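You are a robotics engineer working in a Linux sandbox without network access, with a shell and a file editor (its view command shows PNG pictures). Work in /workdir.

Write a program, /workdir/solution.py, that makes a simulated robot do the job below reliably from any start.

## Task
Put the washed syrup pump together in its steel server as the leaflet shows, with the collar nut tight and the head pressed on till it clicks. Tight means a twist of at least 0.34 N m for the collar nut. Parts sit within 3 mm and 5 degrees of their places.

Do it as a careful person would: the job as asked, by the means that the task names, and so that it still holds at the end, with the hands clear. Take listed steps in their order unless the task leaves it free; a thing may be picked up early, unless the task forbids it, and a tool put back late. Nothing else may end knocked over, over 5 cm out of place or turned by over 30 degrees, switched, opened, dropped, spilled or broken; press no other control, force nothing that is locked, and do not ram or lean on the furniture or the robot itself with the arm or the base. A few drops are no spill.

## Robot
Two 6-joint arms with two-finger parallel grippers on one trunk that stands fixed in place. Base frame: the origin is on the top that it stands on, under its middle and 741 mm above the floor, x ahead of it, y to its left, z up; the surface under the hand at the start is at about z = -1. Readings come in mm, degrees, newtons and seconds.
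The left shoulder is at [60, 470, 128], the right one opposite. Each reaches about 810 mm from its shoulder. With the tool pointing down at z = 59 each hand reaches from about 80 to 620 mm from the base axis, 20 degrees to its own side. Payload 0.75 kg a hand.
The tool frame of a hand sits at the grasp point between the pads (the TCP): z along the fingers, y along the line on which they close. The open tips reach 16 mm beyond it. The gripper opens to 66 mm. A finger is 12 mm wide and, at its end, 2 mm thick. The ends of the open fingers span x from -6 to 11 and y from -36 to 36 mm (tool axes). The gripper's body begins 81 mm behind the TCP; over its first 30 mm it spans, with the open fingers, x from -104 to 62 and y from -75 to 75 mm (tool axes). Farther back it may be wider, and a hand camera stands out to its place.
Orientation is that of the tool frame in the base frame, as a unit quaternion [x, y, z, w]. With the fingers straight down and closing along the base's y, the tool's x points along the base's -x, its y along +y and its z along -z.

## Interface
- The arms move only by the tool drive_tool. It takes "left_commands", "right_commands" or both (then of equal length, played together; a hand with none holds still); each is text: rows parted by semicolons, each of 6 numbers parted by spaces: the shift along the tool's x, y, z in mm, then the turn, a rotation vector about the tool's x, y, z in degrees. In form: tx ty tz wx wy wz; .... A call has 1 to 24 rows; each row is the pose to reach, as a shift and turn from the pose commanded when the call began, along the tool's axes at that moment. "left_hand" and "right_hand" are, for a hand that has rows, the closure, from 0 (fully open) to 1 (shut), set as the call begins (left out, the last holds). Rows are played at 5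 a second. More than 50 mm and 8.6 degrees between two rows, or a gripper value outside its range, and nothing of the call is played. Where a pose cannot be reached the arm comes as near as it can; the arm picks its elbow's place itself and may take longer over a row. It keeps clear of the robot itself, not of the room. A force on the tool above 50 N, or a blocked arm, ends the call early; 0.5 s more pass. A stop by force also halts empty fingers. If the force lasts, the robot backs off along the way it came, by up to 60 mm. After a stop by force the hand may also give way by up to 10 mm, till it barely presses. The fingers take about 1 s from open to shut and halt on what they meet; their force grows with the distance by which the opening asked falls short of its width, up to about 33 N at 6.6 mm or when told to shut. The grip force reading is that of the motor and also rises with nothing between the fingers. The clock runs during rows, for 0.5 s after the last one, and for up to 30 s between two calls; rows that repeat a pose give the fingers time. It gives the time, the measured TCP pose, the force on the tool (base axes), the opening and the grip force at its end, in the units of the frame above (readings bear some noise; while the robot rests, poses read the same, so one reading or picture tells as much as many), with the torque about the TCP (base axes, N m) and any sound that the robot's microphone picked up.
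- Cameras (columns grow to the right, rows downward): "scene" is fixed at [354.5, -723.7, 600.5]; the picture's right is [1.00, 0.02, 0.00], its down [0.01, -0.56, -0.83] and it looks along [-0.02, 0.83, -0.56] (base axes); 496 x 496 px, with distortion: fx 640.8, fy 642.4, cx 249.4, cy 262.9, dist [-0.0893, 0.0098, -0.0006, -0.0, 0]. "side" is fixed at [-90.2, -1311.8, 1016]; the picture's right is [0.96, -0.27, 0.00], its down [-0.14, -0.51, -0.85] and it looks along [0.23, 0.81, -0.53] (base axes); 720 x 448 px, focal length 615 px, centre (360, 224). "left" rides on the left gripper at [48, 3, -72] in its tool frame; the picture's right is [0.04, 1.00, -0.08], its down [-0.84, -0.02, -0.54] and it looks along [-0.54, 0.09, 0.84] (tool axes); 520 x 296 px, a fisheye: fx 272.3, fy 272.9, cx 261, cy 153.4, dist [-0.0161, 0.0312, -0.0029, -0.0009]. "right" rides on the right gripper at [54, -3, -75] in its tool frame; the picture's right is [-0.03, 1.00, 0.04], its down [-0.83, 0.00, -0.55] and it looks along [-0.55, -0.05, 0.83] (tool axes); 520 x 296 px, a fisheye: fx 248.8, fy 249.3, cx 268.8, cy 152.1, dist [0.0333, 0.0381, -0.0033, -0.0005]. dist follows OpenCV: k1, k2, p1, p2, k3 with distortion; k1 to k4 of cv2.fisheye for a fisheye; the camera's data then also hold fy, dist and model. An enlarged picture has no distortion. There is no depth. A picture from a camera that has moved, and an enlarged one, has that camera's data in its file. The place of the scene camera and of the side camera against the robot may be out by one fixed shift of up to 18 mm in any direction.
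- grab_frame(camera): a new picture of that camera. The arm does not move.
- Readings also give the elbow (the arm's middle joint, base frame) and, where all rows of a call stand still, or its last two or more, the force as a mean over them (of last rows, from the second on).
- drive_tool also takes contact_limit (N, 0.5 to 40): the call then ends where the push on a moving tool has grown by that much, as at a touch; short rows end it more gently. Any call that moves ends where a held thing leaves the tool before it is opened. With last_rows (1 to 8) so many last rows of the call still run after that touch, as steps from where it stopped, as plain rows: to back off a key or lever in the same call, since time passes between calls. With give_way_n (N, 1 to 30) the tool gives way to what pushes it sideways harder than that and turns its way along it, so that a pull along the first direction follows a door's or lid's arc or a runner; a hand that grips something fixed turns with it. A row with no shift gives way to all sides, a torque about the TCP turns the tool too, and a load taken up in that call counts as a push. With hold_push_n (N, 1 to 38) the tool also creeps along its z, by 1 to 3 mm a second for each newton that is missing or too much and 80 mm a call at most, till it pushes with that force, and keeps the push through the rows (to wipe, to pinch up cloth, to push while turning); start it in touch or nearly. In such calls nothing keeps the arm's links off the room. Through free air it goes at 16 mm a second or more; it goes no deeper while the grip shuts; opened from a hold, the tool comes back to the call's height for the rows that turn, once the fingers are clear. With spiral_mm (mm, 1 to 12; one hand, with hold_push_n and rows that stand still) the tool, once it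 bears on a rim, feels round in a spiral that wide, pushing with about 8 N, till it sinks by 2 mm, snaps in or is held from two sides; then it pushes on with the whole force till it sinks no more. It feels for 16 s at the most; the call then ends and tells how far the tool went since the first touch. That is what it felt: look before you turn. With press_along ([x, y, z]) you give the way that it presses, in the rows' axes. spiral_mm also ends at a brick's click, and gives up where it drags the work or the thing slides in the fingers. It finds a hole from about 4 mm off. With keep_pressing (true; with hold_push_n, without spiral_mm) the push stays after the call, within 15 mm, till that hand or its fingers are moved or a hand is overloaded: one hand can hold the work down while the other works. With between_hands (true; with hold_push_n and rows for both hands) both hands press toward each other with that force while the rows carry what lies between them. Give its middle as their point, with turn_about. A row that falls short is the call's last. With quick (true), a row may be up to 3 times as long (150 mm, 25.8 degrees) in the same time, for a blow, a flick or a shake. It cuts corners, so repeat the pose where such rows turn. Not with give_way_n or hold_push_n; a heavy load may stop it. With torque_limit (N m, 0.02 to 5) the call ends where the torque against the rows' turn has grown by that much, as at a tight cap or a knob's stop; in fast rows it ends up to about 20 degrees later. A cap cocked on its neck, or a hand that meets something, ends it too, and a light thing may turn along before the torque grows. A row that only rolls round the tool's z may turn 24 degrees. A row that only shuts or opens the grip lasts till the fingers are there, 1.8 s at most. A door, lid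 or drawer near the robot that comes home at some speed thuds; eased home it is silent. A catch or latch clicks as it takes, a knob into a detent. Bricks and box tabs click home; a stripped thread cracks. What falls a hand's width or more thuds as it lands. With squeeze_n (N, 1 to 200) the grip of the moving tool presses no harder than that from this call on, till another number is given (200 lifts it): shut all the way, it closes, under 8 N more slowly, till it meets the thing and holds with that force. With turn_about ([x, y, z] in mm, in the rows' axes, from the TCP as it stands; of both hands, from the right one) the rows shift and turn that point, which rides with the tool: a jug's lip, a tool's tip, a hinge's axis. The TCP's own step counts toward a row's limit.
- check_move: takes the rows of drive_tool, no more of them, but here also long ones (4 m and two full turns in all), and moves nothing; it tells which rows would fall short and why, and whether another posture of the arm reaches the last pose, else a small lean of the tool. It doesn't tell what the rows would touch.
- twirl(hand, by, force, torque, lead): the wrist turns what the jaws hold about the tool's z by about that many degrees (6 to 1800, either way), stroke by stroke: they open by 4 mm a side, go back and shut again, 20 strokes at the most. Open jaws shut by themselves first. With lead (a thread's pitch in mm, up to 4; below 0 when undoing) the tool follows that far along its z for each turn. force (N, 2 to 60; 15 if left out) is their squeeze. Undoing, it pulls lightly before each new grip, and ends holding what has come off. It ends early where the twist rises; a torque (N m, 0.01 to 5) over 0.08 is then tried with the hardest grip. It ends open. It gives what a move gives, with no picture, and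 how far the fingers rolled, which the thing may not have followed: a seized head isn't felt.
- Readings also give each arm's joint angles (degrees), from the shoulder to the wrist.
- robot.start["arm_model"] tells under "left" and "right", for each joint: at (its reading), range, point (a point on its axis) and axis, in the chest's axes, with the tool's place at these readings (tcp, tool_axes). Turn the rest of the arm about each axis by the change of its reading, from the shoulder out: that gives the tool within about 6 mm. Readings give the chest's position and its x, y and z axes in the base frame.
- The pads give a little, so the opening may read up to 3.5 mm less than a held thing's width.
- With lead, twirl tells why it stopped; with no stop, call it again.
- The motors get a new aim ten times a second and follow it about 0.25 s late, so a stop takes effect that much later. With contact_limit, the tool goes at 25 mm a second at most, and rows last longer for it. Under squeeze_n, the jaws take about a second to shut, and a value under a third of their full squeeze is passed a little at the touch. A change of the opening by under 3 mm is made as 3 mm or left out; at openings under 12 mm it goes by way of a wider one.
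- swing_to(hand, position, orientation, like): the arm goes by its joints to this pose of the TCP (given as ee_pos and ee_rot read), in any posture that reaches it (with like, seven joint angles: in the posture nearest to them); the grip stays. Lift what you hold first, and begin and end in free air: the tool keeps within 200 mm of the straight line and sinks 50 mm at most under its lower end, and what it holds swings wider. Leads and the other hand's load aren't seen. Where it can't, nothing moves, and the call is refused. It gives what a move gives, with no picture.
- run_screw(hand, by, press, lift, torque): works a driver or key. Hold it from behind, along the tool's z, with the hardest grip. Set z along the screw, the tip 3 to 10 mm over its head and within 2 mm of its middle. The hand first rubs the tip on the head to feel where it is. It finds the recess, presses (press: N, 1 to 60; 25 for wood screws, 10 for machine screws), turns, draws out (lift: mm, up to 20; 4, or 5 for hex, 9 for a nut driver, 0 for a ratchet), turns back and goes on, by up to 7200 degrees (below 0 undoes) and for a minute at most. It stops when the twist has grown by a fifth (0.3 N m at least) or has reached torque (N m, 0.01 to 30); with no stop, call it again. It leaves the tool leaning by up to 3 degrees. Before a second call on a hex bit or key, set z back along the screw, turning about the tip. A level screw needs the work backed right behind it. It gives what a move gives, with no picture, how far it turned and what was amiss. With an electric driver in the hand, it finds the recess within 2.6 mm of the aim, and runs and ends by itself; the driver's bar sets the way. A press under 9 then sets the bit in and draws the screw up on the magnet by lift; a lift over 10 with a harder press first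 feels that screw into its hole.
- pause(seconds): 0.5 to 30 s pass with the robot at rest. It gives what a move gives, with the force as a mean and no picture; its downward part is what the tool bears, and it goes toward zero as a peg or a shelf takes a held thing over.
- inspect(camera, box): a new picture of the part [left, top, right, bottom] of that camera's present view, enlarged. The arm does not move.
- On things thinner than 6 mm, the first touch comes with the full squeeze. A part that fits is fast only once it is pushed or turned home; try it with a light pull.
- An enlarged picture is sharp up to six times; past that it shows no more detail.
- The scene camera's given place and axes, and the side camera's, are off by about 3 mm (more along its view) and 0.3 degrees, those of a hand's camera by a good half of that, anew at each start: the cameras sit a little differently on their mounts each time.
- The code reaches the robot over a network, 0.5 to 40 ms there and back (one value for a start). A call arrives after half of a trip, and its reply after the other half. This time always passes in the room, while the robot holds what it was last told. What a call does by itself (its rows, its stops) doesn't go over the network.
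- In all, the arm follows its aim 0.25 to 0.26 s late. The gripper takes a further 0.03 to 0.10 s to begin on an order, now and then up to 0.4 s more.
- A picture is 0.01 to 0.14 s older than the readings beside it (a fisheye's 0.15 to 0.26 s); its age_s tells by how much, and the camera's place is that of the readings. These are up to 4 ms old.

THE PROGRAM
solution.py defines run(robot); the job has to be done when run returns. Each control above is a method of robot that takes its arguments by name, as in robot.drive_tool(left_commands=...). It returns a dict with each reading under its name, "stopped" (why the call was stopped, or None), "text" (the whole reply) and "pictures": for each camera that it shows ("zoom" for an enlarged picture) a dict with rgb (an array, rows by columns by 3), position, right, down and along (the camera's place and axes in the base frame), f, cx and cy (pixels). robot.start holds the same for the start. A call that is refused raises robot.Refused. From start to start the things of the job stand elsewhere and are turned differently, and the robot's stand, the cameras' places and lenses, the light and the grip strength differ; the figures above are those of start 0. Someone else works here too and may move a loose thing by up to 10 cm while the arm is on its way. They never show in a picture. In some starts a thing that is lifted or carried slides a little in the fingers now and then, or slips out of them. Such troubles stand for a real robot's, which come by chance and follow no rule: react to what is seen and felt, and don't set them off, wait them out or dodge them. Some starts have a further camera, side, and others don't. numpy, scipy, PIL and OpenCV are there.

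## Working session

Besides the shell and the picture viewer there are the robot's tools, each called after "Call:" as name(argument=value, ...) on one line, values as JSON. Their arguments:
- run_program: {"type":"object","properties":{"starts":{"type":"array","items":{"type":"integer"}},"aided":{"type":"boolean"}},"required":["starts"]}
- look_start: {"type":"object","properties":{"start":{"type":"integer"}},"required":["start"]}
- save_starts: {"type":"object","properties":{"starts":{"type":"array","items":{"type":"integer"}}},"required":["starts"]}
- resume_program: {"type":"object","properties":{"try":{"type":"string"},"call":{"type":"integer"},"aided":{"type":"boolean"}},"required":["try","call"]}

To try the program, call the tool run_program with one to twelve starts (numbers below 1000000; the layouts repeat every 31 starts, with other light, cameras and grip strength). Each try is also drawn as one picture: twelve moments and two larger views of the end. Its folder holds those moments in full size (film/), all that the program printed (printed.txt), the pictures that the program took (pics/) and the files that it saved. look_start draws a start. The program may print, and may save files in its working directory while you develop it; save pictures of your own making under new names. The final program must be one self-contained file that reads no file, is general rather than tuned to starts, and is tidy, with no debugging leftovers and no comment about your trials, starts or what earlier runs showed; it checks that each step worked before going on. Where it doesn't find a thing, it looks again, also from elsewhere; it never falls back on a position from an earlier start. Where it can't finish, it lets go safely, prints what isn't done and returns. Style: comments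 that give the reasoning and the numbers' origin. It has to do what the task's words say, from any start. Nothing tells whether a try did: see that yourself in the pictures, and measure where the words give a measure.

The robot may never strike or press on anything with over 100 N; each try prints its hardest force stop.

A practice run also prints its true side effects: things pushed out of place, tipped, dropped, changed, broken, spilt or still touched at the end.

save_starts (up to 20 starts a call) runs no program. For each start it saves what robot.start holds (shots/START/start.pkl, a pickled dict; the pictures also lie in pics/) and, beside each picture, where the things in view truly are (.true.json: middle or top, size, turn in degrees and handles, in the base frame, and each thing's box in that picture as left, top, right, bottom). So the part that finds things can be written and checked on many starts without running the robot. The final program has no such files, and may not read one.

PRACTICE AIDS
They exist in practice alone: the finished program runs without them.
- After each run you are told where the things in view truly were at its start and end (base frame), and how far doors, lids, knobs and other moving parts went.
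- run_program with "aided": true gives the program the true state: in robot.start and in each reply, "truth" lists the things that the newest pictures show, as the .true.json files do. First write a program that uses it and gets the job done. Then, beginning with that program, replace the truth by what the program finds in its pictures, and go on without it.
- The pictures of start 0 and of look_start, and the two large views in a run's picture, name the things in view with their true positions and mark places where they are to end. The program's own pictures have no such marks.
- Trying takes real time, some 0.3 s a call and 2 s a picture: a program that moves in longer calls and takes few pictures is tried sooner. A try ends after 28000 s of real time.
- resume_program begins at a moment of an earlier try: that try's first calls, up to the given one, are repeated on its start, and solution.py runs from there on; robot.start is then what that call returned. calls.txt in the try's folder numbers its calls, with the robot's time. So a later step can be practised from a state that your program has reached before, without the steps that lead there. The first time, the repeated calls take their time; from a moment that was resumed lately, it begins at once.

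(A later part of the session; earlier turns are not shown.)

```bash
cd /workdir && sed -n 1,700p solution.py
```

```text
"""Assemble the syrup pump in its server, in the leaflet's order.

The arms read their pose some millimetres and degrees wrong, while the parts fit with under a
millimetre of play. So one Kalman filter holds the parts' places together with the errors of
arms and cameras, and every picture corrects it by laying the parts' known outlines on the
picture's edges. Moves are planned against that map and servoed joint by joint.

Units are mm, degrees and newtons. A pose is a 4 x 4 matrix in the base frame.
"""
import contextlib
import itertools

import cv2
import numpy as np
from scipy.ndimage import distance_transform_edt, map_coordinates
from scipy.spatial import ConvexHull
from scipy.spatial.transform import Rotation

HANDS = ("left", "right")
UP = np.array([0.0, 0.0, 1.0])
norm = np.linalg.norm


class Trouble(Exception):
    """A step did not work out. The caller looks again and retries."""


class GiveUp(Exception):
    """The job cannot be finished."""


class Bump(Trouble):
    """A hand met something where the map has free air."""


class NoWay(Trouble):
    """The map shows no clear way for a hand."""


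class Lost(Trouble):
    """A part does not show where the map has it."""

    def __init__(self, name):
        super().__init__(f"the {name} is not where it was")
        self.name = name


# ---------------------------------------------------------------------------------------------
# Geometry
# ---------------------------------------------------------------------------------------------

def rot_y(angle):
    c, s = np.cos(np.radians(angle)), np.sin(np.radians(angle))
    return np.array([[c, 0, s], [0, 1, 0], [-s, 0, c]])


def rot_z(angle):
    c, s = np.cos(np.radians(angle)), np.sin(np.radians(angle))
    return np.array([[c, -s, 0], [s, c, 0], [0, 0, 1]])


def turn(vector):
    """Rotation matrix of a rotation vector."""
    return cv2.Rodrigues(np.radians(np.asarray(vector, float)))[0]


def turn_of(matrix):
    """Rotation vector of a rotation matrix."""
    return np.degrees(Rotation.from_matrix(matrix[:3, :3]).as_rotvec())


def frame(rotation=np.eye(3), position=(0, 0, 0)):
    pose = np.eye(4)
    pose[:3, :3], pose[:3, 3] = rotation, position
    return pose


def inverse(pose):
    return frame(pose[:3, :3].T, -pose[:3, :3].T @ pose[:3, 3])


def apply(pose, points):
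    return np.asarray(points, float) @ pose[:3, :3].T + pose[:3, 3]


def shifted(pose, shift):
    return frame(pose[:3, :3], pose[:3, 3] + shift)


def nudged(pose, step):
    """The pose shifted by step[:3] and turned about its own origin by step[3:6]."""
    return frame(turn(step[3:6]) @ pose[:3, :3], pose[:3, 3] + step[:3])


def step_between(start, end):
    """The step for which nudged(start, step) is end."""
    return np.r_[end[:3, 3] - start[:3, 3], turn_of(end[:3, :3] @ start[:3, :3].T)]


def unit(vectors):
    return vectors / (norm(vectors, axis=-1, keepdims=True) + 1e-12)


def heading(vector):
    return np.degrees(np.arctan2(vector[1], vector[0]))


def wrap(angle, period=360):
    return (angle + period / 2) % period - period / 2


def tilt_of(pose):
    return np.degrees(np.arccos(np.clip(pose[2, 2], -1, 1)))


def circle(radius, z=0.0, count=24):
    angle = np.arange(count) * 2 * np.pi / count
    return np.c_[radius * np.cos(angle), radius * np.sin(angle), np.full(count, z)]


def table_grid(low, high, spacing, z):
    """Points of a level grid, indexed by x and then y."""
    axes = (np.arange(a, b, spacing) for a, b in zip(low, high))
    return np.stack(np.meshgrid(*axes, z, indexing="ij"), -1)[:, :, 0]


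def pointing_down(yaw, lean=0.0):
    """Tool axes with a level closing line. The camera looks toward the heading yaw, and the
    fingers swing that way by lean."""
    return rot_z(yaw) @ rot_y(180 - lean)


def yaw_of(axes):
    return heading(axes[:, 1]) - 90


def holder(held, stand=np.eye(4)):
    """The tool's pose, at yaw 0 in the frame stand, at which a part that it holds so stands on that frame."""
    up = held[:3, 2]
    ahead = unit(np.cross((0, 1, 0), up))
    return stand @ frame([ahead, np.cross(up, ahead), up]) @ frame(position=-held[:3, 3])


def lean_and_twist(held):
    """The tool's lean when a part that it holds so is upright, and the part's yaw less the tool's."""
    pose = holder(held)
    return heading((-pose[2, 2], pose[0, 2])), heading(pose @ held[:, 0])


# ---------------------------------------------------------------------------------------------
# Arm kinematics (lengths and ranges as in robot.start["arm_model"])
# ---------------------------------------------------------------------------------------------

SHOULDER = {"left": np.array([60.0, 470.0, 128.0]), "right": np.array([60.0, -470.0, 128.0])}
UPPER_ARM, FOREARM, WRIST_TO_TCP = np.array([60.0, 0.0, 300.0]), 300.0, 199.8
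UPPER_ARM_SKEW = np.degrees(np.arctan2(UPPER_ARM[0], UPPER_ARM[2]))
# The ranges, less room for the friction lead. The elbow also keeps off its stretched pose
# (11 degrees) and the wrist off its straight one, where small shifts need large turns.
JOINT_LOW = np.array([-170, -98, 24, -120, 15, -170])
JOINT_HIGH = np.array([170, 65, 165, 120, 121, 170])


def arm_points(hand, q):
    """Elbow, wrist and tool pose at the joint angles q, counted as for the right arm."""
    axes = rot_z(q[0]) @ rot_y(q[1])
    elbow = SHOULDER[hand] + axes @ UPPER_ARM
    axes = axes @ rot_y(q[2])
    wrist = elbow + FOREARM * axes[:, 2]
    axes = axes @ rot_z(q[3]) @ rot_y(q[4]) @ rot_z(q[5])
    return elbow, wrist, frame(axes, wrist + WRIST_TO_TCP * axes[:, 2])


def forward(hand, q):
    return arm_points(hand, q)[2]


def joints_for(hand, pose, least_bend=0.0):
    """Joint angles with the elbow up and the wrist bent down. Beyond reach, the elbow keeps its least bend."""
    wrist = pose[:3, 3] - WRIST_TO_TCP * pose[:3, 2] - SHOULDER[hand]
    upper = norm(UPPER_ARM)
    cosine = np.clip((wrist @ wrist - upper ** 2 - FOREARM ** 2) / (2 * upper * FOREARM), -1, 1)
    bend = max(np.arccos(cosine), np.radians(least_bend))
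    slope = np.arctan2(norm(wrist[:2]), wrist[2]) - np.arctan2(FOREARM * np.sin(bend),
                                                               upper + FOREARM * np.cos(bend))
    waist = heading(wrist)
    shoulder, elbow = np.degrees(slope) - UPPER_ARM_SKEW, np.degrees(bend) + UPPER_ARM_SKEW
    rest = (rot_z(waist) @ rot_y(shoulder + elbow)).T @ pose[:3, :3]
    return np.array([waist, shoulder, elbow, heading(rest[:, 2]), tilt_of(rest),
                     heading((-rest[2, 0], rest[2, 1]))])


def in_range(q):
    """Whether these joints, counted from the waist on, are within their ranges."""
    return bool(np.all((q > JOINT_LOW[:len(q)]) & (q < JOINT_HIGH[:len(q)])))


def shoulder_load(q, weight):
    """Gravity's torque on the shoulder (N m) with this weight in the hand, for links of 2.2 kg in all.

    The shoulder lifts briskly up to about 9, and only at a creep by 10.9.
    """
    levers = np.sin(np.radians([q[1] + UPPER_ARM_SKEW, q[1] + q[2], q[1] + q[2] + q[4]]))
    return levers @ ((6.1, 3.44, 0.77) + weight * np.array([norm(UPPER_ARM), FOREARM, WRIST_TO_TCP]) / 1000)


def weight_of(name):
    """The steel lid weighs from 2 to 5 N; the other parts are light."""
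    return 4.5 if name == "lid" else 0.5 if name else 0.0


def read_pose(reply, hand):
    return frame(Rotation.from_quat(reply[hand + "_ee_rot"]).as_matrix(), reply[hand + "_ee_pos"])


# ---------------------------------------------------------------------------------------------
# Pictures
# ---------------------------------------------------------------------------------------------

class Picture:
    """One picture with its lens, and its edges sorted by direction.

    A hand's picture keeps the joint readings q that it was taken at; without, it rides with the hand.
    """

    DIRECTIONS = 8

    def __init__(self, camera, data, q=None):
        self.camera, self.data, self.q, self.rgb = camera, data, q, np.asarray(data["rgb"])
        axes = np.array([data["right"], data["down"], data["along"]]).T
        self.given = frame(Rotation.from_matrix(axes).as_matrix(), data["position"])
        self.size = np.array(self.rgb.shape[1::-1])
        # Lifting the dark tones gives the black nut's edges as much weight as the white parts'.
        self.smooth = cv2.GaussianBlur(255 * (self.rgb.astype(np.float32) / 255) ** 0.75, (0, 0), 0.8)
        self._edges = self._distances = None

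    def project(self, points):
        """Pixels of points in the camera's frame; those behind it land far outside."""
        x, y, z = np.moveaxis(points, -1, 0)
        data = self.data
        if data.get("model") == "fisheye":
            radius = np.hypot(x, y) + 1e-9
            angle = np.arctan2(radius, z)
            gain = angle * np.polyval([*data["dist"][::-1], 1], np.minimum(angle, 1.4) ** 2) / radius
            a, b = x * gain, y * gain
        else:
            a, b = x / np.maximum(z, 1), y / np.maximum(z, 1)
            if data.get("dist") is not None:
                k1, k2, p1, p2, k3 = data["dist"]
                r2 = np.minimum(a * a + b * b, 1)
                gain = 1 + r2 * (k1 + r2 * (k2 + r2 * k3))
                a, b = (a * gain + 2 * p1 * a * b + p2 * (r2 + 2 * a * a),
                        b * gain + p1 * (r2 + 2 * b * b) + 2 * p2 * a * b)
        pixels = np.stack([data["f"] * a + data["cx"], data.get("fy", data["f"]) * b + data["cy"]], -1)
        return np.where(z[..., None] > 1, pixels - 0.5, -1e4)   # cx, cy count from the first pixel's corner

    def holds(self, pixels, border=3):
        return np.all((pixels >= border) & (pixels <= self.size - 1 - border), axis=-1)

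    def lookup(self, layer, pixels):
        """Values of a picture-sized array at the nearest pixels."""
        at = np.clip(np.rint(pixels), 0, self.size - 1).astype(np.int32)
        return layer[at[..., 1], at[..., 0]]

    def normals(self, points, tangents):
        along = self.project(points + 0.05 * tangents) - self.project(points)
        return unit(along[:, ::-1] * (1, -1))

    @property
    def edges(self):
        """Canny edges of the strongest colour channel: mask, direction, least slope that counts."""
        if self._edges is None:
            dx, dy = (cv2.Sobel(self.smooth, cv2.CV_32F, *order) for order in ((1, 0), (0, 1)))
            channel = np.argmax(dx * dx + dy * dy, axis=2)[..., None]
            dx, dy = (np.take_along_axis(d, channel, 2)[..., 0] for d in (dx, dy))
            # Most of a picture is plain, so a low percentile of the slope measures its grain.
            least = max(14.0, 2.6 * np.percentile(np.hypot(dx, dy), 25))
            mask = cv2.Canny(dx.astype(np.int16), dy.astype(np.int16), least, 2 * least, L2gradient=True)
            self._edges = mask > 0, np.degrees(np.arctan2(dy, dx)), least / 8   # Sobel's gain is 8
        return self._edges

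    def edge_distance(self, pixels, normals):
        """Distance from each pixel to the nearest edge that runs about the same way."""
        sector = 180 / self.DIRECTIONS
        if self._distances is None:
            mask, direction, _ = self.edges
            self._distances = np.stack([
                cv2.distanceTransform(np.uint8(~(mask & (abs(wrap(direction - k * sector, 180)) < sector))),
                                      cv2.DIST_L2, 3) for k in range(self.DIRECTIONS)], -1).clip(0, self.size[0])
        layer = np.rint(heading(normals.T) / sector).astype(int) % self.DIRECTIONS
        at = np.clip(np.rint(pixels), 0, self.size - 1).astype(np.int32)
        return self._distances[at[..., 1], at[..., 0], layer]

    def nearest_edge(self, pixels, normals, reach):
        """Offset along each normal to the likeliest edge within reach, and whether there is one."""
        offsets = np.arange(-reach - 1.5, reach + 1.51, 0.5)
        line = (pixels[:, None] + offsets[:, None] * normals[:, None]).astype(np.float32)
        side = (normals[:, None, ::-1] * (1, -1)).astype(np.float32)

        def colours(at):
            return cv2.remap(self.smooth, at, None, cv2.INTER_LINEAR, borderMode=cv2.BORDER_REPLICATE)

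        before, on, after = colours(line - side), colours(line), colours(line + side)
        mean = (before + on + after) / 3
        slope = abs(mean[:, 4:] - mean[:, :-4]).max(axis=2) / 2
        askew = abs(after - before)[:, 2:-2].max(axis=2) / 2
        offsets, middle = offsets[3:-3], slope[:, 1:-1]
        peak = ((middle > slope[:, :-2]) & (middle >= slope[:, 2:]) & (middle > self.edges[2])
                & (askew[:, 1:-1] < 0.6 * middle))
        merit = peak * middle ** 0.4 * np.exp(-(offsets / reach) ** 2)
        row, best = np.arange(len(pixels)), merit.argmax(axis=1)
        a, b, c = (slope[row, best + k] for k in range(3))
        fraction = np.clip(0.5 * (a - c) / np.minimum(a - 2 * b + c, -1e-6), -1, 1)
        return offsets[best] + 0.5 * fraction, merit[row, best] > 0


# ---------------------------------------------------------------------------------------------
# Shapes. Sizes were measured in enlarged pictures; the whole pump shares one scale factor,
# which the filter finds anew. A part's origin is the middle of its foot, z its axis.
# ---------------------------------------------------------------------------------------------

class Shape:
    """What a part looks like and what room it takes.

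    rings (radius, z), squares (half width, z) and lines (polylines) are its sharp edges.
    rods (start, end, radius) are round walls, whose outline depends on the eye.
    tubes (inner radius, outer radius, bottom, top) and boxes (the same in half widths) are solid.
    """

    SPACING = 2.5   # between edge samples
    ROUGH = 0.12    # how far the true edges may lie from these
    SKIN = 0.3      # solids shrink by this, so that they do not hide their own edges
    SURE = 0.6      # share of the outline that has to show: the part gives 0.7 up, others under 0.45

    def __init__(self, rings=(), squares=(), lines=(), rods=(), tubes=(), boxes=(), period=0):
        self.rods = [(np.array(a, float), np.array(b, float), r) for a, b, r in rods]
        self.tubes, self.boxes = tubes, boxes
        self.period = period   # the turn about z that leaves its looks unchanged; 0: any
        self.height = max(solid[3] for solid in (*tubes, *boxes))
        self.curves = []
        for radius, z in rings:
            points = circle(radius, z, max(28, int(2 * np.pi * radius / self.SPACING)))
            self.curves.append((points, unit(np.cross(UP, points))))
        sides = [[rot_z(a) @ (w, -w, z), rot_z(a) @ (w, w, z)]
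                 for w, z in squares for a in range(0, 360, 90)]
        for line in (*sides, *lines):
            pieces = [self.along(a, b) for a, b in itertools.pairwise(np.array(line, float))]
            self.curves.append(tuple(np.vstack(column) for column in zip(*pieces)))
        self.skin = self.outer_points()
        self.radius = norm(self.skin[:, :2], axis=1).max()
        self.girth = max(solid[1] for solid in (*tubes, *boxes))   # the same without corners and spout
< truncated lines 351-408 >
... share[:, None] * ray - bead, axis=1) < radius - shrink
        return hidden

    def distance(self, points):
        """Distance from points to the part, with its bores taken as filled."""
        gaps = []
        for order, solids in ((2, self.tubes), (np.inf, self.boxes)):
            radial = norm(points[:, :2], order, 1)
            for _, outer, low, high in solids:
                side, end = radial - outer, np.maximum(low - points[:, 2], points[:, 2] - high)
                gaps.append(np.where((side > 0) & (end > 0), np.hypot(side, end), np.maximum(side, end)))
        for start, end, radius in self.slanted_rods():
            share = np.clip((points - start) @ (end - start) / norm(end - start) ** 2, 0, 1)
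            gaps.append(norm(points - start - share[:, None] * (end - start), axis=1) - radius)
        return np.min(gaps, axis=0)


class Ball(Shape):
    """A mirror ball. On the table its rim is faint, but the horizon in it is plain to see."""

    def __init__(self, radius, on_table):
        super().__init__(tubes=[(0, radius, 0, 2 * radius)])
        self.on_table = on_table

    def edges(self, eye):
        middle = self.radius * UP
        view = unit(eye - middle)
        across = unit(np.cross(view, (0.31, 0.95, 0.02)))
        ring = circle(1, 0, 32 if self.on_table else 96)
        sine = self.radius / norm(eye - middle)
        rim = sine * view + np.sqrt(1 - sine ** 2) * (ring[:, :1] * across + ring[:, 1:2] * np.cross(view, across))
        curves = [rim, unit(view + ring)] if self.on_table else [rim]
        tangents = [unit(np.roll(curve, -1, 0) - np.roll(curve, 1, 0)) for curve in curves]
        return middle + self.radius * np.vstack(curves), np.vstack(tangents), np.arange(len(curves)).repeat(len(ring))


class Coil(Shape):
    """A right-handed spring whose ends lie flat. Its edges are the two sides of its wire."""

    ROUGH = 0.3   # the wire is faceted, and its underside mirrors the table
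    SURE = 0.47

    def __init__(self, radius, wire, height, turns, flat):
        super().__init__(tubes=[(radius - wire, radius + wire, 0, height)], period=360)
        wound = (np.arange(16 * turns) + 0.5) / 16
        self.wire = wire
        self.path = np.c_[radius * np.cos(2 * np.pi * wound), radius * np.sin(2 * np.pi * wound),
                          np.interp(wound, [flat, turns - flat], [wire + 0.5, height - wire - 0.5])]

    def edges(self, eye):
        tangents = unit(np.gradient(self.path, axis=0))
        side = self.wire * unit(np.cross(tangents, eye - self.path))
        quarters = np.arange(2 * len(side)) * 4 // (2 * len(side))
        return np.vstack([self.path + side, self.path - side]), np.vstack([tangents] * 2), quarters


def wall(radius, low, high):
    return (0, 0, low), (0, 0, high), radius


SERVER_CORNERS = [[(x, y, 20), (x, y, 97.8)] for x in (-60.6, 60.6) for y in (-60.6, 60.6)]
NECK = dict(rings=[(21.55, 29.7), (19.3, 29.7), (18.0, 28.4), (21.7, 10.1)], rods=[wall(21.75, 10.5, 28)],
            tubes=[(18.0, 21.6, 0, 28.4), (19.3, 21.55, 20, 29.7)])
SHAPES = {
    "server": Shape(
        squares=[(60.6, 97.8), (48.3, 97.8), (47.0, 96.1)], lines=SERVER_CORNERS,
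        boxes=[(47.0, 60.6, 0, 96.1), (48.3, 60.6, 90, 97.8)], period=90),
    "closed": Shape(   # the server under its lid, for finding it again
        squares=[(60.6, 97.8), (57.6, 100.6)], lines=SERVER_CORNERS, boxes=[(0, 60.6, 0, 97.8)], period=90),
    "lid": Shape(squares=[(57.6, 10.0)], boxes=[(15, 57.6, 7, 10.0), (15, 46.3, 0, 8)], period=90, **NECK),
    "neck": Shape(**NECK),   # of the seated lid, whose edge cannot be told from the server's rim in glare
    "cylinder": Shape(
        rings=[(21.5, 99.8), (15.6, 99.8), (14.1, 98.4), (21.5, 91.2), (17.65, 0)],
        rods=[wall(17.65, 1, 90), wall(21.5, 91.2, 99.8)],
        tubes=[(14.1, 17.65, 0, 95), (14.1, 21.5, 91.2, 98.4), (15.6, 21.5, 95, 99.8)]),
    "ball": Ball(6.35, on_table=True), "lifted ball": Ball(6.35, on_table=False),
    "spring": Coil(11.25, 0.95, 43.0, turns=7, flat=0.65),
    "plunger": Shape(
        rings=[(8.3, 101.5), (7.3, 101.5), (13.8, 11.9), (13.75, 0.5), (13.8, 4.7), (13.8, 7.2)],
        rods=[wall(8.9, 13, 57), wall(8.9, 57, 100.5), wall(13.8, 1, 11.9)],
        tubes=[(7.3, 8.9, 10, 100.6), (7.3, 8.3, 90, 101.5), (0, 13.8, 0, 11.9)]),
    "nut": Shape(
        rings=[(27.2, 22.4), (9.4, 22.4), (27.25, 0)], rods=[wall(27.5, 0, 22.4)],
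        tubes=[(9.4, 27.2, 0, 22.4)]),
    "ring": Shape(
        rings=[(14.6, 13.6), (10.3, 13.6), (9.3, 12.65), (14.6, 0)], rods=[wall(14.6, 0, 13.6)],
        tubes=[(9.3, 14.6, 0, 12.65), (10.3, 14.6, 9, 13.6)]),
    # The spout points along the head's x.
    "head": Shape(
        rings=[(18.55, 29.3), (22.5, 25.4), (22.5, 17.5), (15.65, 0)],
        rods=[wall(22.5, 17.5, 25.4), wall(15.65, 0, 14), ((23, 0, 20.5), (56, 0, 20.5), 4.85),
              ((62.8, 0, 16), (66.9, 0, 7), 4.85)],
        tubes=[(0, 15.65, 0, 18), (0, 22.5, 17.5, 25.4), (0, 18.55, 20, 29.3)], period=360),
}
# The tall parts topple when they fall. From their sizes: the axis's tilt then, and the middle's height.
TOPPLED = {"cylinder": (87.6, 19.75), "spring": (90.0, 12.2), "plunger": (93.2, 11.65)}


def toppled(name, scale, side=1):
    """The pose of a part that lies with its middle over the origin and its top toward this side of x."""
    tilt, height = TOPPLED[name]
    axes = rot_y(side * tilt)
    return frame(axes, scale * (height * UP - SHAPES[name].height / 2 * axes[:, 2]))


# The gripper in tool axes, measured in pictures from the side. A finger is a wedge; each row
# is one cut through it: z, x from and to, and y from and to beyond half the opening.
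FINGER = np.array([(16.5, -1.4, 8.7, 0.0, 1.2), (-31, -17.9, 21.0, 4.4, 22.0),
                   (-47, -24.0, 30.0, 6.5, 26.0), (-70, -24.0, 30.0, 8.0, 27.0)])
# The three edges of a fingertip that stand out against the table in the hand's own camera.
FINGER_OUTLINE = np.array([[(-1.4, -0.1, 16.5), (-11.2, 2.55, -11.5)], [(-1.4, -0.1, 16.5), (8.7, -0.1, 16.5)],
                           [(8.7, 0.8, 16.5), (14.05, 13.95, -11.5)]])
PAD_X = 3.5        # the middle of the fingertips
TIP_Z = FINGER[0, 0]
FULL_OPENING = 66.0
# Rail, hand camera, the bracket opposite to it and the wrist, by their opposite corners.
GRIPPER_BLOCKS = [((-18, -74, -96), (22, 74, -70)), ((20, -13, -95), (67, 13, -66)),
                  ((-112, -26, -142), (-30, 26, -96)), ((-36, -30, -200), (22, 30, -96))]


def finger_corners(opening, side):
    """Corners of each cut through one finger, in order round the cut."""
    return np.array([[(x, side * (opening / 2 + y), z) for x, y in ((x0, y0), (x1, y0), (x1, y1), (x0, y1))]
                     for z, x0, x1, y0, y1 in FINGER])


def fingers_hide(eye, points, opening, margin=0.8):
    """Whether the line from each point to the eye (in tool axes) passes through a finger."""
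    hidden = np.zeros(len(points), bool)
    for side in (1, -1):
        for low, high in itertools.pairwise(finger_corners(opening, side)):
            planes = ConvexHull(np.vstack([low, high]), qhull_options="QJ").equations
            outside = points @ planes[:, :3].T + planes[:, 3] - margin
            rate = (eye - points) @ planes[:, :3].T
            crossing = -outside / np.where(abs(rate) < 1e-9, 1e-9, rate)
            enter = np.where(rate < 0, crossing, 0).max(axis=1)
            leave = np.where(rate >= 0, crossing, 1).min(axis=1)
            hidden |= np.maximum(enter, 0) < np.minimum(leave, 1)
    return hidden


def finger_edges(opening):
    """The fingertips' outline, like Shape.edges."""
    ends = np.vstack([(FINGER_OUTLINE + (0, opening / 2, 0)) * (1, side, 1) for side in (1, -1)])
    points = np.vstack([np.linspace(a, b, 18)[1:-1] for a, b in ends])
    return points, unit(ends[:, 1] - ends[:, 0]).repeat(16, axis=0), np.arange(len(ends)).repeat(16)


# ---------------------------------------------------------------------------------------------
# The filter: where everything is, and how wrong the arms and cameras read
# ---------------------------------------------------------------------------------------------

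PARTS = ("server", "lid", "cylinder", "inlet ball", "spring", "plunger", "nut", "ring",
         "outlet ball", "head")   # in the leaflet's order


def shape_of(name):
    return SHAPES[name.split()[-1]]


class Fit:
    """How well a part's outline lay on a picture: the share of its samples that met an edge."""

    def __init__(self, share=0.0, samples=0, surprise=0.0, state=None, spread=None, shape=Shape):
        self.share, self.samples, self.surprise = share, samples, surprise
        self.state, self.spread = state, spread
        # It takes less to correct a part where it is expected than to tell it from all other things.
        self.fair = bool(samples >= 20 and share >= 0.75 * shape.SURE and surprise < 5)
        self.sure = bool(samples >= 50 and share >= shape.SURE and surprise < 5)

    def __bool__(self):
        return self.fair


class Scene:
    """An extended Kalman filter over small corrections to all poses."""

    # Standard deviations. Those of the cameras and arms follow the task's description.
    ARM_DOUBT = {"joints": [0.8, 1, 1, 3, 3, 3], "sag": [0.8] * 3, "base": [7] * 3 + [0.4] * 3,
                 "tip": [2.5] * 3, "local": [0.7] * 3 + [0.15] * 3, "mount": [1.3] * 3 + [0.2] * 3}
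    LOCAL_RANGE = 150.0   # travel after which the unexplained rest of an arm's error is new
    # Play of the seated parts: shifts, and turns about a point 30 mm up, where the plunger is guided.
    PLAY = {"lid": [0.8, 0.8, 0, 0, 0, 0.5], "cylinder": [0.25, 0.25, 0.1, 0, 0, 0], "nut": [0.3, 0.3, 0.3, 0, 0, 0],
            "plunger": [0.3, 0.3, 0.6, 1.3, 1.3, 0], "ring": [0.5, 0.5, 0, 0, 0, 0]}

    def __init__(self, start):
        doubts = {"scale": [0.025], "table": [6.0], "scene": [9] * 3 + [0.3] * 3, "side": [9] * 3 + [0.3] * 3}
        doubts.update({(hand, key): doubt for hand in HANDS for key, doubt in self.ARM_DOUBT.items()})
        doubts.update({name: [0] * 6 for name in PARTS})
        ends = np.cumsum([len(doubt) for doubt in doubts.values()])
        self.slot = {key: np.arange(end - len(doubt), end) for (key, doubt), end in zip(doubts.items(), ends)}
        self.state = np.zeros(ends[-1])
        self.state[self.slot["scale"]], self.state[self.slot["table"]] = 0.985, -4.0
        self.spread = np.diag(np.concatenate(list(doubts.values())) ** 2.0)
        self.parent, self.nominal = {}, {}   # a part rests on "table", on a part, or is in a hand
        self.pinned = {}
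        self.q = {hand: joints_for(hand, read_pose(start, hand)) for hand in HANDS}
        self.opening = {hand: start[hand + "_opening"] for hand in HANDS}
        self.mount = {hand: inverse(read_pose(start, hand)) @ Picture(hand, start["pictures"][hand]).given
                      for hand in HANDS}
        self.random = np.random.default_rng(0)

    # ----- poses -----

    def value(self, key, state=None):
        return (self.state if state is None else state)[self.slot[key]]

    @property
    def scale(self):
        return self.value("scale")[0]

    @property
    def table(self):
        return self.value("table")[0]

    def tool(self, hand, q=None, state=None):
        """Where the tool truly is when the motors read q."""
        q = self.q[hand] if q is None else q
        joints, sag, base, tip, local = (self.value((hand, key), state)
                                         for key in ("joints", "sag", "base", "tip", "local"))
        true = q + joints
        levers = np.sin(np.radians([q[1] + UPPER_ARM_SKEW, q[1] + q[2], q[1] + q[2] + q[4]]))
        true[[1, 2, 4]] += sag * levers
        foot = frame(position=SHOULDER[hand])
        return nudged(nudged(foot, base) @ inverse(foot) @ forward(hand, true) @ frame(position=tip), local)

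    def joints_at(self, hand, pose):
        """The motor readings at which the tool is truly at the pose.

        The elbow is never stretched, since it could come back bent the other way.
        """
        read = pose
        for _ in range(3):
            q = joints_for(hand, read)
            read = forward(hand, q) @ inverse(self.tool(hand, q)) @ pose
        return joints_for(hand, read, least_bend=9)

    def eye(self, picture, state=None):
        if picture.camera in HANDS:
            mount = nudged(self.mount[picture.camera], self.value((picture.camera, "mount"), state))
            return self.tool(picture.camera, picture.q, state) @ mount
        return nudged(picture.given, self.value(picture.camera, state))

    def relative(self, name, state=None):
        """A part's pose on its parent."""
        return nudged(self.nominal[name], self.value(name, state))

    def pose(self, name, state=None):
        if name in HANDS:
            return self.tool(name, state=state)
        pose, parent = self.relative(name, state), self.parent[name]
        if parent == "table":
            return shifted(pose, self.value("table", state) * UP)
        if parent not in HANDS:
            pose[:3, 3] *= self.value("scale", state)
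        return self.pose(parent, state) @ pose

    def points(self, name, points):
        return apply(self.pose(name), self.scale * np.asarray(points, float))

    def stack(self, name):
        """A part and all that rests on it."""
        return [name] + [top for rider, parent in self.parent.items() if parent == name for top in self.stack(rider)]

    def held_by(self, hand):
        return next((name for name, parent in self.parent.items() if parent == hand), None)

    # ----- changes -----

    def put(self, name, parent, pose, doubt, pivot=(0, 0, 0)):
        """Place a part anew. Its doubts are shifts and turns about the pivot, in the parent's axes."""
        slot = self.slot[name]
        self.parent[name], self.nominal[name] = parent, pose
        self.state[slot] = self.spread[slot, :] = self.spread[:, slot] = 0
        self.loosen(name, doubt, pivot)

    def loosen(self, name, doubt, pivot=(0, 0, 0)):
        modes = np.eye(6)
        lever = self.relative(name)[:3, :3] @ -np.asarray(pivot, float)
        modes[:3, 3:] = np.radians(np.cross(np.eye(3), lever).T)
        modes = modes * doubt
        if not shape_of(name).period:   # a round part's turn about its axis cannot be seen
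            axis = self.relative(name)[:3, 2]
            modes[3:] -= np.outer(axis, axis @ modes[3:])
        self.spread[np.ix_(self.slot[name], self.slot[name])] += modes @ modes.T

    def doubt_turn(self, name, angle):
        """Take a part's turn about its own axis as unknown by this much, whatever was known before."""
        spin = np.zeros(len(self.state))
        spin[self.slot[name][3:]] = self.relative(name)[:3, 2]
        others = np.eye(len(spin)) - np.outer(spin, spin)
        self.spread = others @ self.spread @ others + angle ** 2 * np.outer(spin, spin)
```

```bash
cd /workdir && sed -n 700,1080p solution.py
```

```text
    def pin(self, name, height):
        """From now on a part counts as lying square at this height on its parent, within its play."""
        yaw = heading(self.relative(name)[:, 0])
        self.pinned[name] = frame(rot_z(yaw - wrap(yaw, 90)), height * UP)
        self.shaken()

    def shaken(self, times=1.0):
        """After a touch, the server may have slid and its parts lie anywhere within their play."""
        self.loosen("server", times * np.array([1, 1, 0, 0, 0, 1.5]))
        for name, seat in self.pinned.items():
            self.put(name, self.parent[name], seat, self.PLAY[name], 30 * UP)

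    def doubt_arm(self, hand, times):
        slot = self.slot[hand, "local"]
        self.spread[slot, slot] += np.square(times * np.array(self.ARM_DOUBT["local"]))

    def forget(self, name):
        self.parent.pop(name, None)

    def swap(self, one, other):
        for entries in (self.slot, self.parent, self.nominal):
            entries.update({b: entries.pop(a) for a, b in ((one, other), (other, one)) if a in entries})

    def snapshot(self):
        return self.state.copy(), self.spread.copy(), dict(self.parent), dict(self.nominal)

    def revert(self, snapshot):
        self.state, self.spread, self.parent, self.nominal = (item.copy() for item in snapshot)

    def moved(self, hand, q):
        """Take a new reading. The farther the arm went, the less its local error is known."""
        step = step_between(forward(hand, self.q[hand]), forward(hand, q))
        kept = np.exp(-(norm(step[:3]) + 2 * norm(step[3:]) + 0.3) / self.LOCAL_RANGE)
        slot = self.slot[hand, "local"]
        self.state[slot] *= kept
        self.spread[slot, :] *= kept
        self.spread[:, slot] *= kept
        self.spread[slot, slot] += (1 - kept ** 2) * np.square(self.ARM_DOUBT["local"])
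        self.q[hand] = q

    # ----- pictures -----

    def in_camera(self, picture, name, state):
        """Pose in the camera's frame and scale of a part, or of a hand's fingers."""
        scale = 1.0 if name in HANDS else self.value("scale", state)[0]
        return inverse(self.eye(picture, state)) @ self.pose(name, state), scale

    def sensitivity(self, picture, name):
        """How that pose (6 rows) and scale (1 row) change with the state."""
        owners, link = {"scale", "table", picture.camera}, name
        while link is not None:
            owners.add(link)
            link = self.parent.get(link)
        pose, scale = self.in_camera(picture, name, self.state)
        rows = np.zeros((7, len(self.state)))
        for key, slot in self.slot.items():
            if (key[0] if isinstance(key, tuple) else key) in owners:
                for index in slot:
                    state = self.state.copy()
                    state[index] += 1e-3
                    other, other_scale = self.in_camera(picture, name, state)
                    rows[:, index] = np.r_[step_between(pose, other), other_scale / scale - 1] / 1e-3
        if name not in HANDS and not self.looks_of(name).period:   # a round part tells nothing of the server's turn
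            rows[:, self.slot["server"][5]] = 0
        return rows

    def hidden(self, picture, points, but=(), state=None):
        """Whether other parts or the camera's own fingers stand before points in the base frame."""
        eye = self.eye(picture, state)[:3, 3]
        hidden = np.zeros(len(points), bool)
        for other in self.parent:
            if other not in but:
                back = inverse(self.pose(other, state))
                hidden |= shape_of(other).hides(apply(back, eye) / self.scale,
                                                apply(back, points) / self.scale, Shape.SKIN)
        if picture.camera in HANDS and picture.camera not in but:
            back = inverse(self.tool(picture.camera, picture.q, state))
            hidden |= fingers_hide(apply(back, eye), apply(back, points), self.opening[picture.camera])
        return hidden

    def looks_of(self, name):
        if name.endswith("ball") and self.parent[name] != "table":
            return SHAPES["lifted ball"]
        return SHAPES["neck"] if name == "lid" and name in self.pinned else shape_of(name)

    def samples(self, picture, name, state):
        """The visible edge samples in the camera's frame: origin, points, normals, curve numbers."""
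        pose, scale = self.in_camera(picture, name, state)
        if name in HANDS:
            points, tangents, curves = finger_edges(self.opening[name])
        else:
            points, tangents, curves = self.looks_of(name).edges(inverse(pose)[:3, 3] / scale)
        points = apply(pose, scale * points)
        seen = picture.holds(picture.project(points))
        seen[seen] = ~self.hidden(picture, apply(self.eye(picture, state), points[seen]), (name,), state)
        points = points[seen]
        return pose[:3, 3], points, picture.normals(points, tangents[seen] @ pose[:3, :3].T), curves[seen]

    def coarse_step(self, picture, origin, points, normals, doubt):
        """The best of many poses drawn from the doubt, narrowed down round by round."""
        pick = self.random.permutation(len(points))[:130]
        points, normals = points[pick], normals[pick]
        values, vectors = np.linalg.eigh(doubt)
        root = vectors * np.sqrt(np.maximum(values, 0))
        # Order the modes by how far they move the outline, in pixels.
        _, reach, modes = np.linalg.svd(pixel_rates(picture, origin, points).reshape(-1, 7) @ root,
                                        full_matrices=False)
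        reach, root = reach / np.sqrt(len(points)), root @ modes.T
        if reach[0] < 0.8:
            return np.zeros(7)
        tolerance = max(2.0, reach[0] / 6)
        draws = 1.4 * self.random.standard_normal((int(np.clip(150 * reach[0], 600, 5000)), 7))
        for _ in range(int(np.log(tolerance / 1.5) / np.log(1.5)) + 3):
            steps = draws @ root.T
            turns = Rotation.from_rotvec(steps[:, 3:6], degrees=True).as_matrix() * (1 + steps[:, 6, None, None])
            pixels = picture.project((points - origin) @ turns.transpose(0, 2, 1) + origin + steps[:, None, :3])
            score = (np.exp(-0.5 * (picture.edge_distance(pixels, normals) / tolerance) ** 2).mean(axis=1)
                     - 0.004 * (draws ** 2).sum(axis=1))
            best = draws[np.argsort(-score)[:60]]
            jitter = np.minimum(0.5, 0.8 * tolerance / (reach + 1e-9))
            draws = np.vstack([best, best.repeat(20, axis=0) + jitter * self.random.standard_normal((1200, 7))])
            tolerance = max(1.3, tolerance / 1.5)
        return root @ best[0]

    def fit(self, picture, name):
        """Lay a part's outline on the picture, without changing the filter yet."""
        origin, points, normals, _ = self.samples(picture, name, self.state)
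        if len(points) < 20:
            return Fit()
        rows = self.sensitivity(picture, name)
        cross = self.spread @ rows.T
        doubt = rows @ cross
        units = np.array([1, 1, 1, 1, 1, 1, 0.01])
        weight = np.linalg.inv(doubt + np.diag(1e-6 * units ** 2))
        state = self.state + cross @ weight @ self.coarse_step(picture, origin, points, normals, doubt)
        shape = Shape if name in HANDS else shape_of(name)
        rough = shape.ROUGH * picture.data["f"] / np.median(norm(points, axis=1))
        for reach in max(1.3, 1.3 * rough) * np.array([3.0, 2.3, 1.9, 1.55, 1.55]):
            origin, points, normals, curves = self.samples(picture, name, state)
            if len(points) < 20:
                return Fit()
            offsets, found = picture.nearest_edge(picture.project(points), normals, reach)
            rates = np.einsum("ni,nik->nk", normals, pixel_rates(picture, origin, points))
            # A curve errs as a whole (by its roughness and 0.4 px of blur), so however many
            # samples it has, it counts as six at most.
            weights = found * np.minimum(1, 6 / np.bincount(curves)[curves]) / (0.4 ** 2 + rough ** 2)
            weights = weights / (1 + (2.5 * offsets / reach) ** 2)
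            information = rates.T @ (weights[:, None] * rates)
            gain = cross @ np.linalg.inv(np.eye(7) + information @ doubt)
            state = self.state + gain @ (rates.T @ (weights * offsets) + information @ rows @ (state - self.state))
        step = rows @ (state - self.state)
        spread = self.spread - gain @ information @ cross.T
        return Fit(np.mean(found & (abs(offsets) < reach / 1.55)), len(points), np.sqrt(step @ weight @ step),
                   state, (spread + spread.T) / 2, shape)

    def fit_any_turn(self, picture, name):
        """The best fit from eight turns, since the spring's coils look alike. It is left at that turn."""
        self.doubt_turn(name, 20)
        fits = []
        for _ in range(8):
            self.nominal[name] = self.nominal[name] @ frame(rot_z(45))
            fits.append((self.fit(picture, name), self.nominal[name]))
        best, self.nominal[name] = max(fits, key=lambda pair: (bool(pair[0]), pair[0].share))
        return best

    def fit_rolled(self, picture, name):
        """The head may roll between the pads. Only the spout shows that, with a tenth of the samples,
        and glare on it can fake some degrees. So a new turn has to fit clearly better."""
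        kept, spread = self.fit(picture, name), self.spread
        self.doubt_turn(name, 8)
        rolled, self.spread = self.fit(picture, name), spread
        return rolled if rolled.share > kept.share + 0.04 else kept

    def see(self, picture, name, surprise=5.0):
        """Fit a part and learn from it, if it lies within so many deviations of its expected place."""
        if name == "spring" and self.parent[name] not in HANDS:
            fit = self.fit_any_turn(picture, name)
        elif name == "head" and self.parent[name] != "table":
            fit = self.fit_rolled(picture, name)
        else:
            fit = self.fit(picture, name)
        if fit and fit.surprise < surprise:
            self.state, self.spread = fit.state, fit.spread
        return fit

    def middle_in(self, picture, name):
        """The pixel of a part's middle, and how it changes with the state."""
        pose, scale = self.in_camera(picture, name, self.state)
        middle = apply(pose, [scale * shape_of(name).height / 2 * UP])
        rates = pixel_rates(picture, pose[:3, 3], middle)[0]
        return picture.project(middle)[0], rates @ self.sensitivity(picture, name)

    def doubt_in(self, picture, name):
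        """By how many pixels a part may lie off its expected place in a picture."""
        rows = self.middle_in(picture, name)[1]
        return np.sqrt(np.trace(rows @ self.spread @ rows.T))

    def sighted(self, picture, name, pixel):
        """What follows if a part's middle shows at this pixel, give or take two."""
        expected, rows = self.middle_in(picture, name)
        cross, miss = self.spread @ rows.T, pixel - expected
        weight = np.linalg.inv(rows @ cross + 2.0 ** 2 * np.eye(2))
        return Fit(surprise=np.sqrt(miss @ weight @ miss), state=self.state + cross @ weight @ miss,
                   spread=self.spread - cross @ weight @ cross.T)


def pixel_rates(picture, origin, points):
    """Pixel motion of points per mm of shift, degree of turn and unit of growth about the origin."""
    arms = points - origin
    motions = [*np.eye(3), *(np.radians(np.cross(axis, arms)) for axis in np.eye(3)), arms]
    pixels = picture.project(points)
    return np.stack([(picture.project(points + 1e-3 * motion) - pixels) / 1e-3 for motion in motions], -1)


# ---------------------------------------------------------------------------------------------
# Driving the soft arms
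# ---------------------------------------------------------------------------------------------

def between(start, end, shift, angle):
    """Even poses on the straight way from start (left out) to end, with steps no larger than these."""
    step = step_between(start, end)
    count = max(1, int(np.ceil(max(norm(step[:3]) / shift, norm(step[3:]) / angle))))
    return [nudged(start, step * k / count) for k in range(1, count + 1)]


class Arm:
    """One arm. Its joints stick, so each is commanded ahead of its goal by what it takes to slide."""

    # From commanded less read angles: half the width of each joint's dead band, and the scatter
    # of where it comes to rest after sliding on, or back.
    BAND = np.array([0.08, 0.75, 0.3, 0.12, 0.2, 0.18])
    SCATTER_ON = np.array([0.08, 0.12, 0.14, 0.14, 0.15, 0.18])
    SCATTER_BACK = np.array([0.11, 0.28, 0.2, 0.17, 0.2, 0.24])

    def __init__(self, robot, scene, hand):
        self.robot, self.scene, self.hand = robot, scene, hand
        self.band, self.way = self.BAND, np.zeros(6)
        self.reply, self.heard = robot.start, []
        self.command = self.neutral()

    @property
    def q(self):
        return self.scene.q[self.hand]

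    @property
    def pose(self):
        return self.scene.tool(self.hand)

    @property
    def opening(self):
        return self.scene.opening[self.hand]

    @property
    def yaw(self):
        return yaw_of(self.pose)

    @property
    def lean(self):
        return lean_and_twist(inverse(self.pose))[0]

    @property
    def push(self):
        """The downward push of the tool. Friction adds about 3 N to it on the way down."""
        return self.reply[self.hand + "_force"][2]

    @property
    def twist(self):
        """The torque against a clockwise turn, seen from above."""
        return self.reply[self.hand + "_moment"][2]

    def lead(self, q, way):
        """Command less reading of joints that slide that way. Shoulder and elbow also sag."""
        load = np.sin(np.radians(q[1] + UPPER_ARM_SKEW))
        return np.array([0, -0.75 - load, -0.4, 0, 0, 0]) + way * (self.band + np.array([0, 0.4 * load, 0, 0, 0, 0]))

    def neutral(self):
        """The command that holds the arm where it is, with each joint in the middle of its dead band."""
        return forward(self.hand, self.q + self.lead(self.q, 0))

    def note(self, reply):
        self.reply = reply
        self.heard.append(str(reply.get("heard")))
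        for hand in HANDS:
            self.scene.opening[hand] = reply[hand + "_opening"]
            self.scene.moved(hand, joints_for(hand, read_pose(reply, hand)))

    def play(self, commands, **options):
        """Drive through these commanded poses. Tells why it was stopped, if it was."""
        commands = [row for pair in itertools.pairwise([self.command, *commands]) for row in between(*pair, 48, 8.2)]
        for first in range(0, len(commands), 24):   # a call takes 24 rows, each up to 50 mm and 8.6 degrees
            back = inverse(self.command)
            rows = [np.r_[(back @ pose)[:3, 3], turn_of(back @ pose)] for pose in commands[first:first + 24]]
            text = "; ".join(" ".join(f"{value:.3f}" for value in row) for row in rows)
            self.note(self.robot.drive_tool(**{self.hand + "_commands": text}, **options))
            self.command = commands[first + len(rows) - 1]
            if self.reply["stopped"]:
                self.command = self.neutral()
                break
        return self.reply["stopped"]

    def paced(self, path):
        """More rows where the shoulder lifts a long lever. If it lagged behind the elbow, the tool would dive."""
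        weight = weight_of(self.scene.held_by(self.hand))
        for last, q in itertools.pairwise([self.q, *path]):
            most = max(0.8, 2 * (10.4 - shoulder_load(last, weight)))
            yield from np.linspace(last, q, int(max(0, last[1] - q[1]) / most) + 2)[1:]

    def follow(self, path, free=True, rest=3, **options):
        """Go through these joint readings, one a row. In free air, learn the friction from it.

        Some rows of rest follow, since the arm trails by 0.25 s and a picture is as old again.
        """
        way, lead = self.way, joints_for(self.hand, self.command) - self.q
        commands, last, driven = [], self.q, np.zeros(6, bool)
        for q in self.paced(path):
            slides = abs(q - last) > 0.02
            way = np.where(slides, np.sign(q - last), way)
            lead = np.where(slides, self.lead(q, way), lead)
            last, driven = np.where(slides, q, last), driven | slides
            commands.append(forward(self.hand, last + lead))
        stopped = self.play(commands + commands[-1:] * rest, **options)
        # In free air, friction makes the readings show up to 15 N and 0.3 N m.
        felt = max(norm(self.reply[self.hand + "_force"]) / 15, norm(self.reply[self.hand + "_moment"]) / 0.35)
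        if free and (stopped or felt > 1.5):
            raise Bump(stopped or f"the {self.hand} hand met something")
        if free and felt < 1:
            # Rows count from the last command, which the robot never tells. So about half of a miss
            # corrects its estimate, and a little the dead band of the joints that turned back.
            miss = driven * np.clip(last - self.q, -1.5, 1.5)
            widen = 0.15 * miss * way * (way * self.way < 0)
            self.command, self.band = forward(self.hand, last + lead - 0.55 * miss + widen * way), self.band + widen
        self.way = way
        return stopped

    def glide(self, goal, step=35, **options):
        """Move the tool straight to a true pose."""
        return self.follow([self.scene.joints_at(self.hand, pose) for pose in between(self.pose, goal, step, 7)],
                           **options)

    def grip(self, opening, force=200):
        """Open or shut the fingers. They take a second, and up to 0.5 s to begin."""
        closure = float(np.clip(1 - opening / FULL_OPENING, 0, 1))
        self.play([self.command] * 5, squeeze_n=force, **{self.hand + "_hand": closure})

    def press(self, goal, force, until=lambda: False):
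        """Feel down to the goal in small steps. Tells whether that force stopped it on the way."""
        whole, firm = step_between(goal, self.pose), 0
        for _ in range(70):
            lack, left = force - self.push, self.pose[2, 3] - goal[2, 3]
            # Friction can fake a light push in one reading, but not one near the robot's 50 N stop.
            firm = 2 if self.push > 39 else firm + 1 if lack < 0 else 0
            if firm == 2 or left < 0.7 or until():
                break
            # The soft arm veers and tips under load, so half of that is taken back each time.
            # It also yields to side forces, or it would wind up against a bore that guides it.
            step = 0.5 * step_between(self.pose, nudged(goal, whole * min(1, left / whole[2])))
            step[:2] += 0.1 * np.array(self.reply[self.hand + "_force"][:2])
            step[2] = -np.clip(min(lack / 2, left), 1, 5 if left > 20 else 3.5)
            if self.play([nudged(self.command, step)] * 2):
                raise Trouble(self.reply["stopped"])
        return firm == 2

    def relax(self):
        """Stay in place, without pressing."""
        self.play([self.neutral()] * 2)
        self.way = np.zeros(6)

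    def best_step(self, goal, point, slack):
        """Joint readings that bring a point of the tool nearest to where it is at the goal.

        Slack holds the errors in shift and turn that weigh the same. A joint that moves adds its
        scatter and one that rests adds none, so only those move that are worth it.
        """
        at = frame(position=point)
        now = self.pose @ at
        error = step_between(now, goal @ at) / slack
        rates = np.array([step_between(now, self.scene.tool(self.hand, self.q + 0.01 * one) @ at)
                          for one in np.eye(6)]).T / 0.01 / np.c_[slack]
        steps = []
        for moving in list(itertools.product((False, True), repeat=6))[1:]:
```

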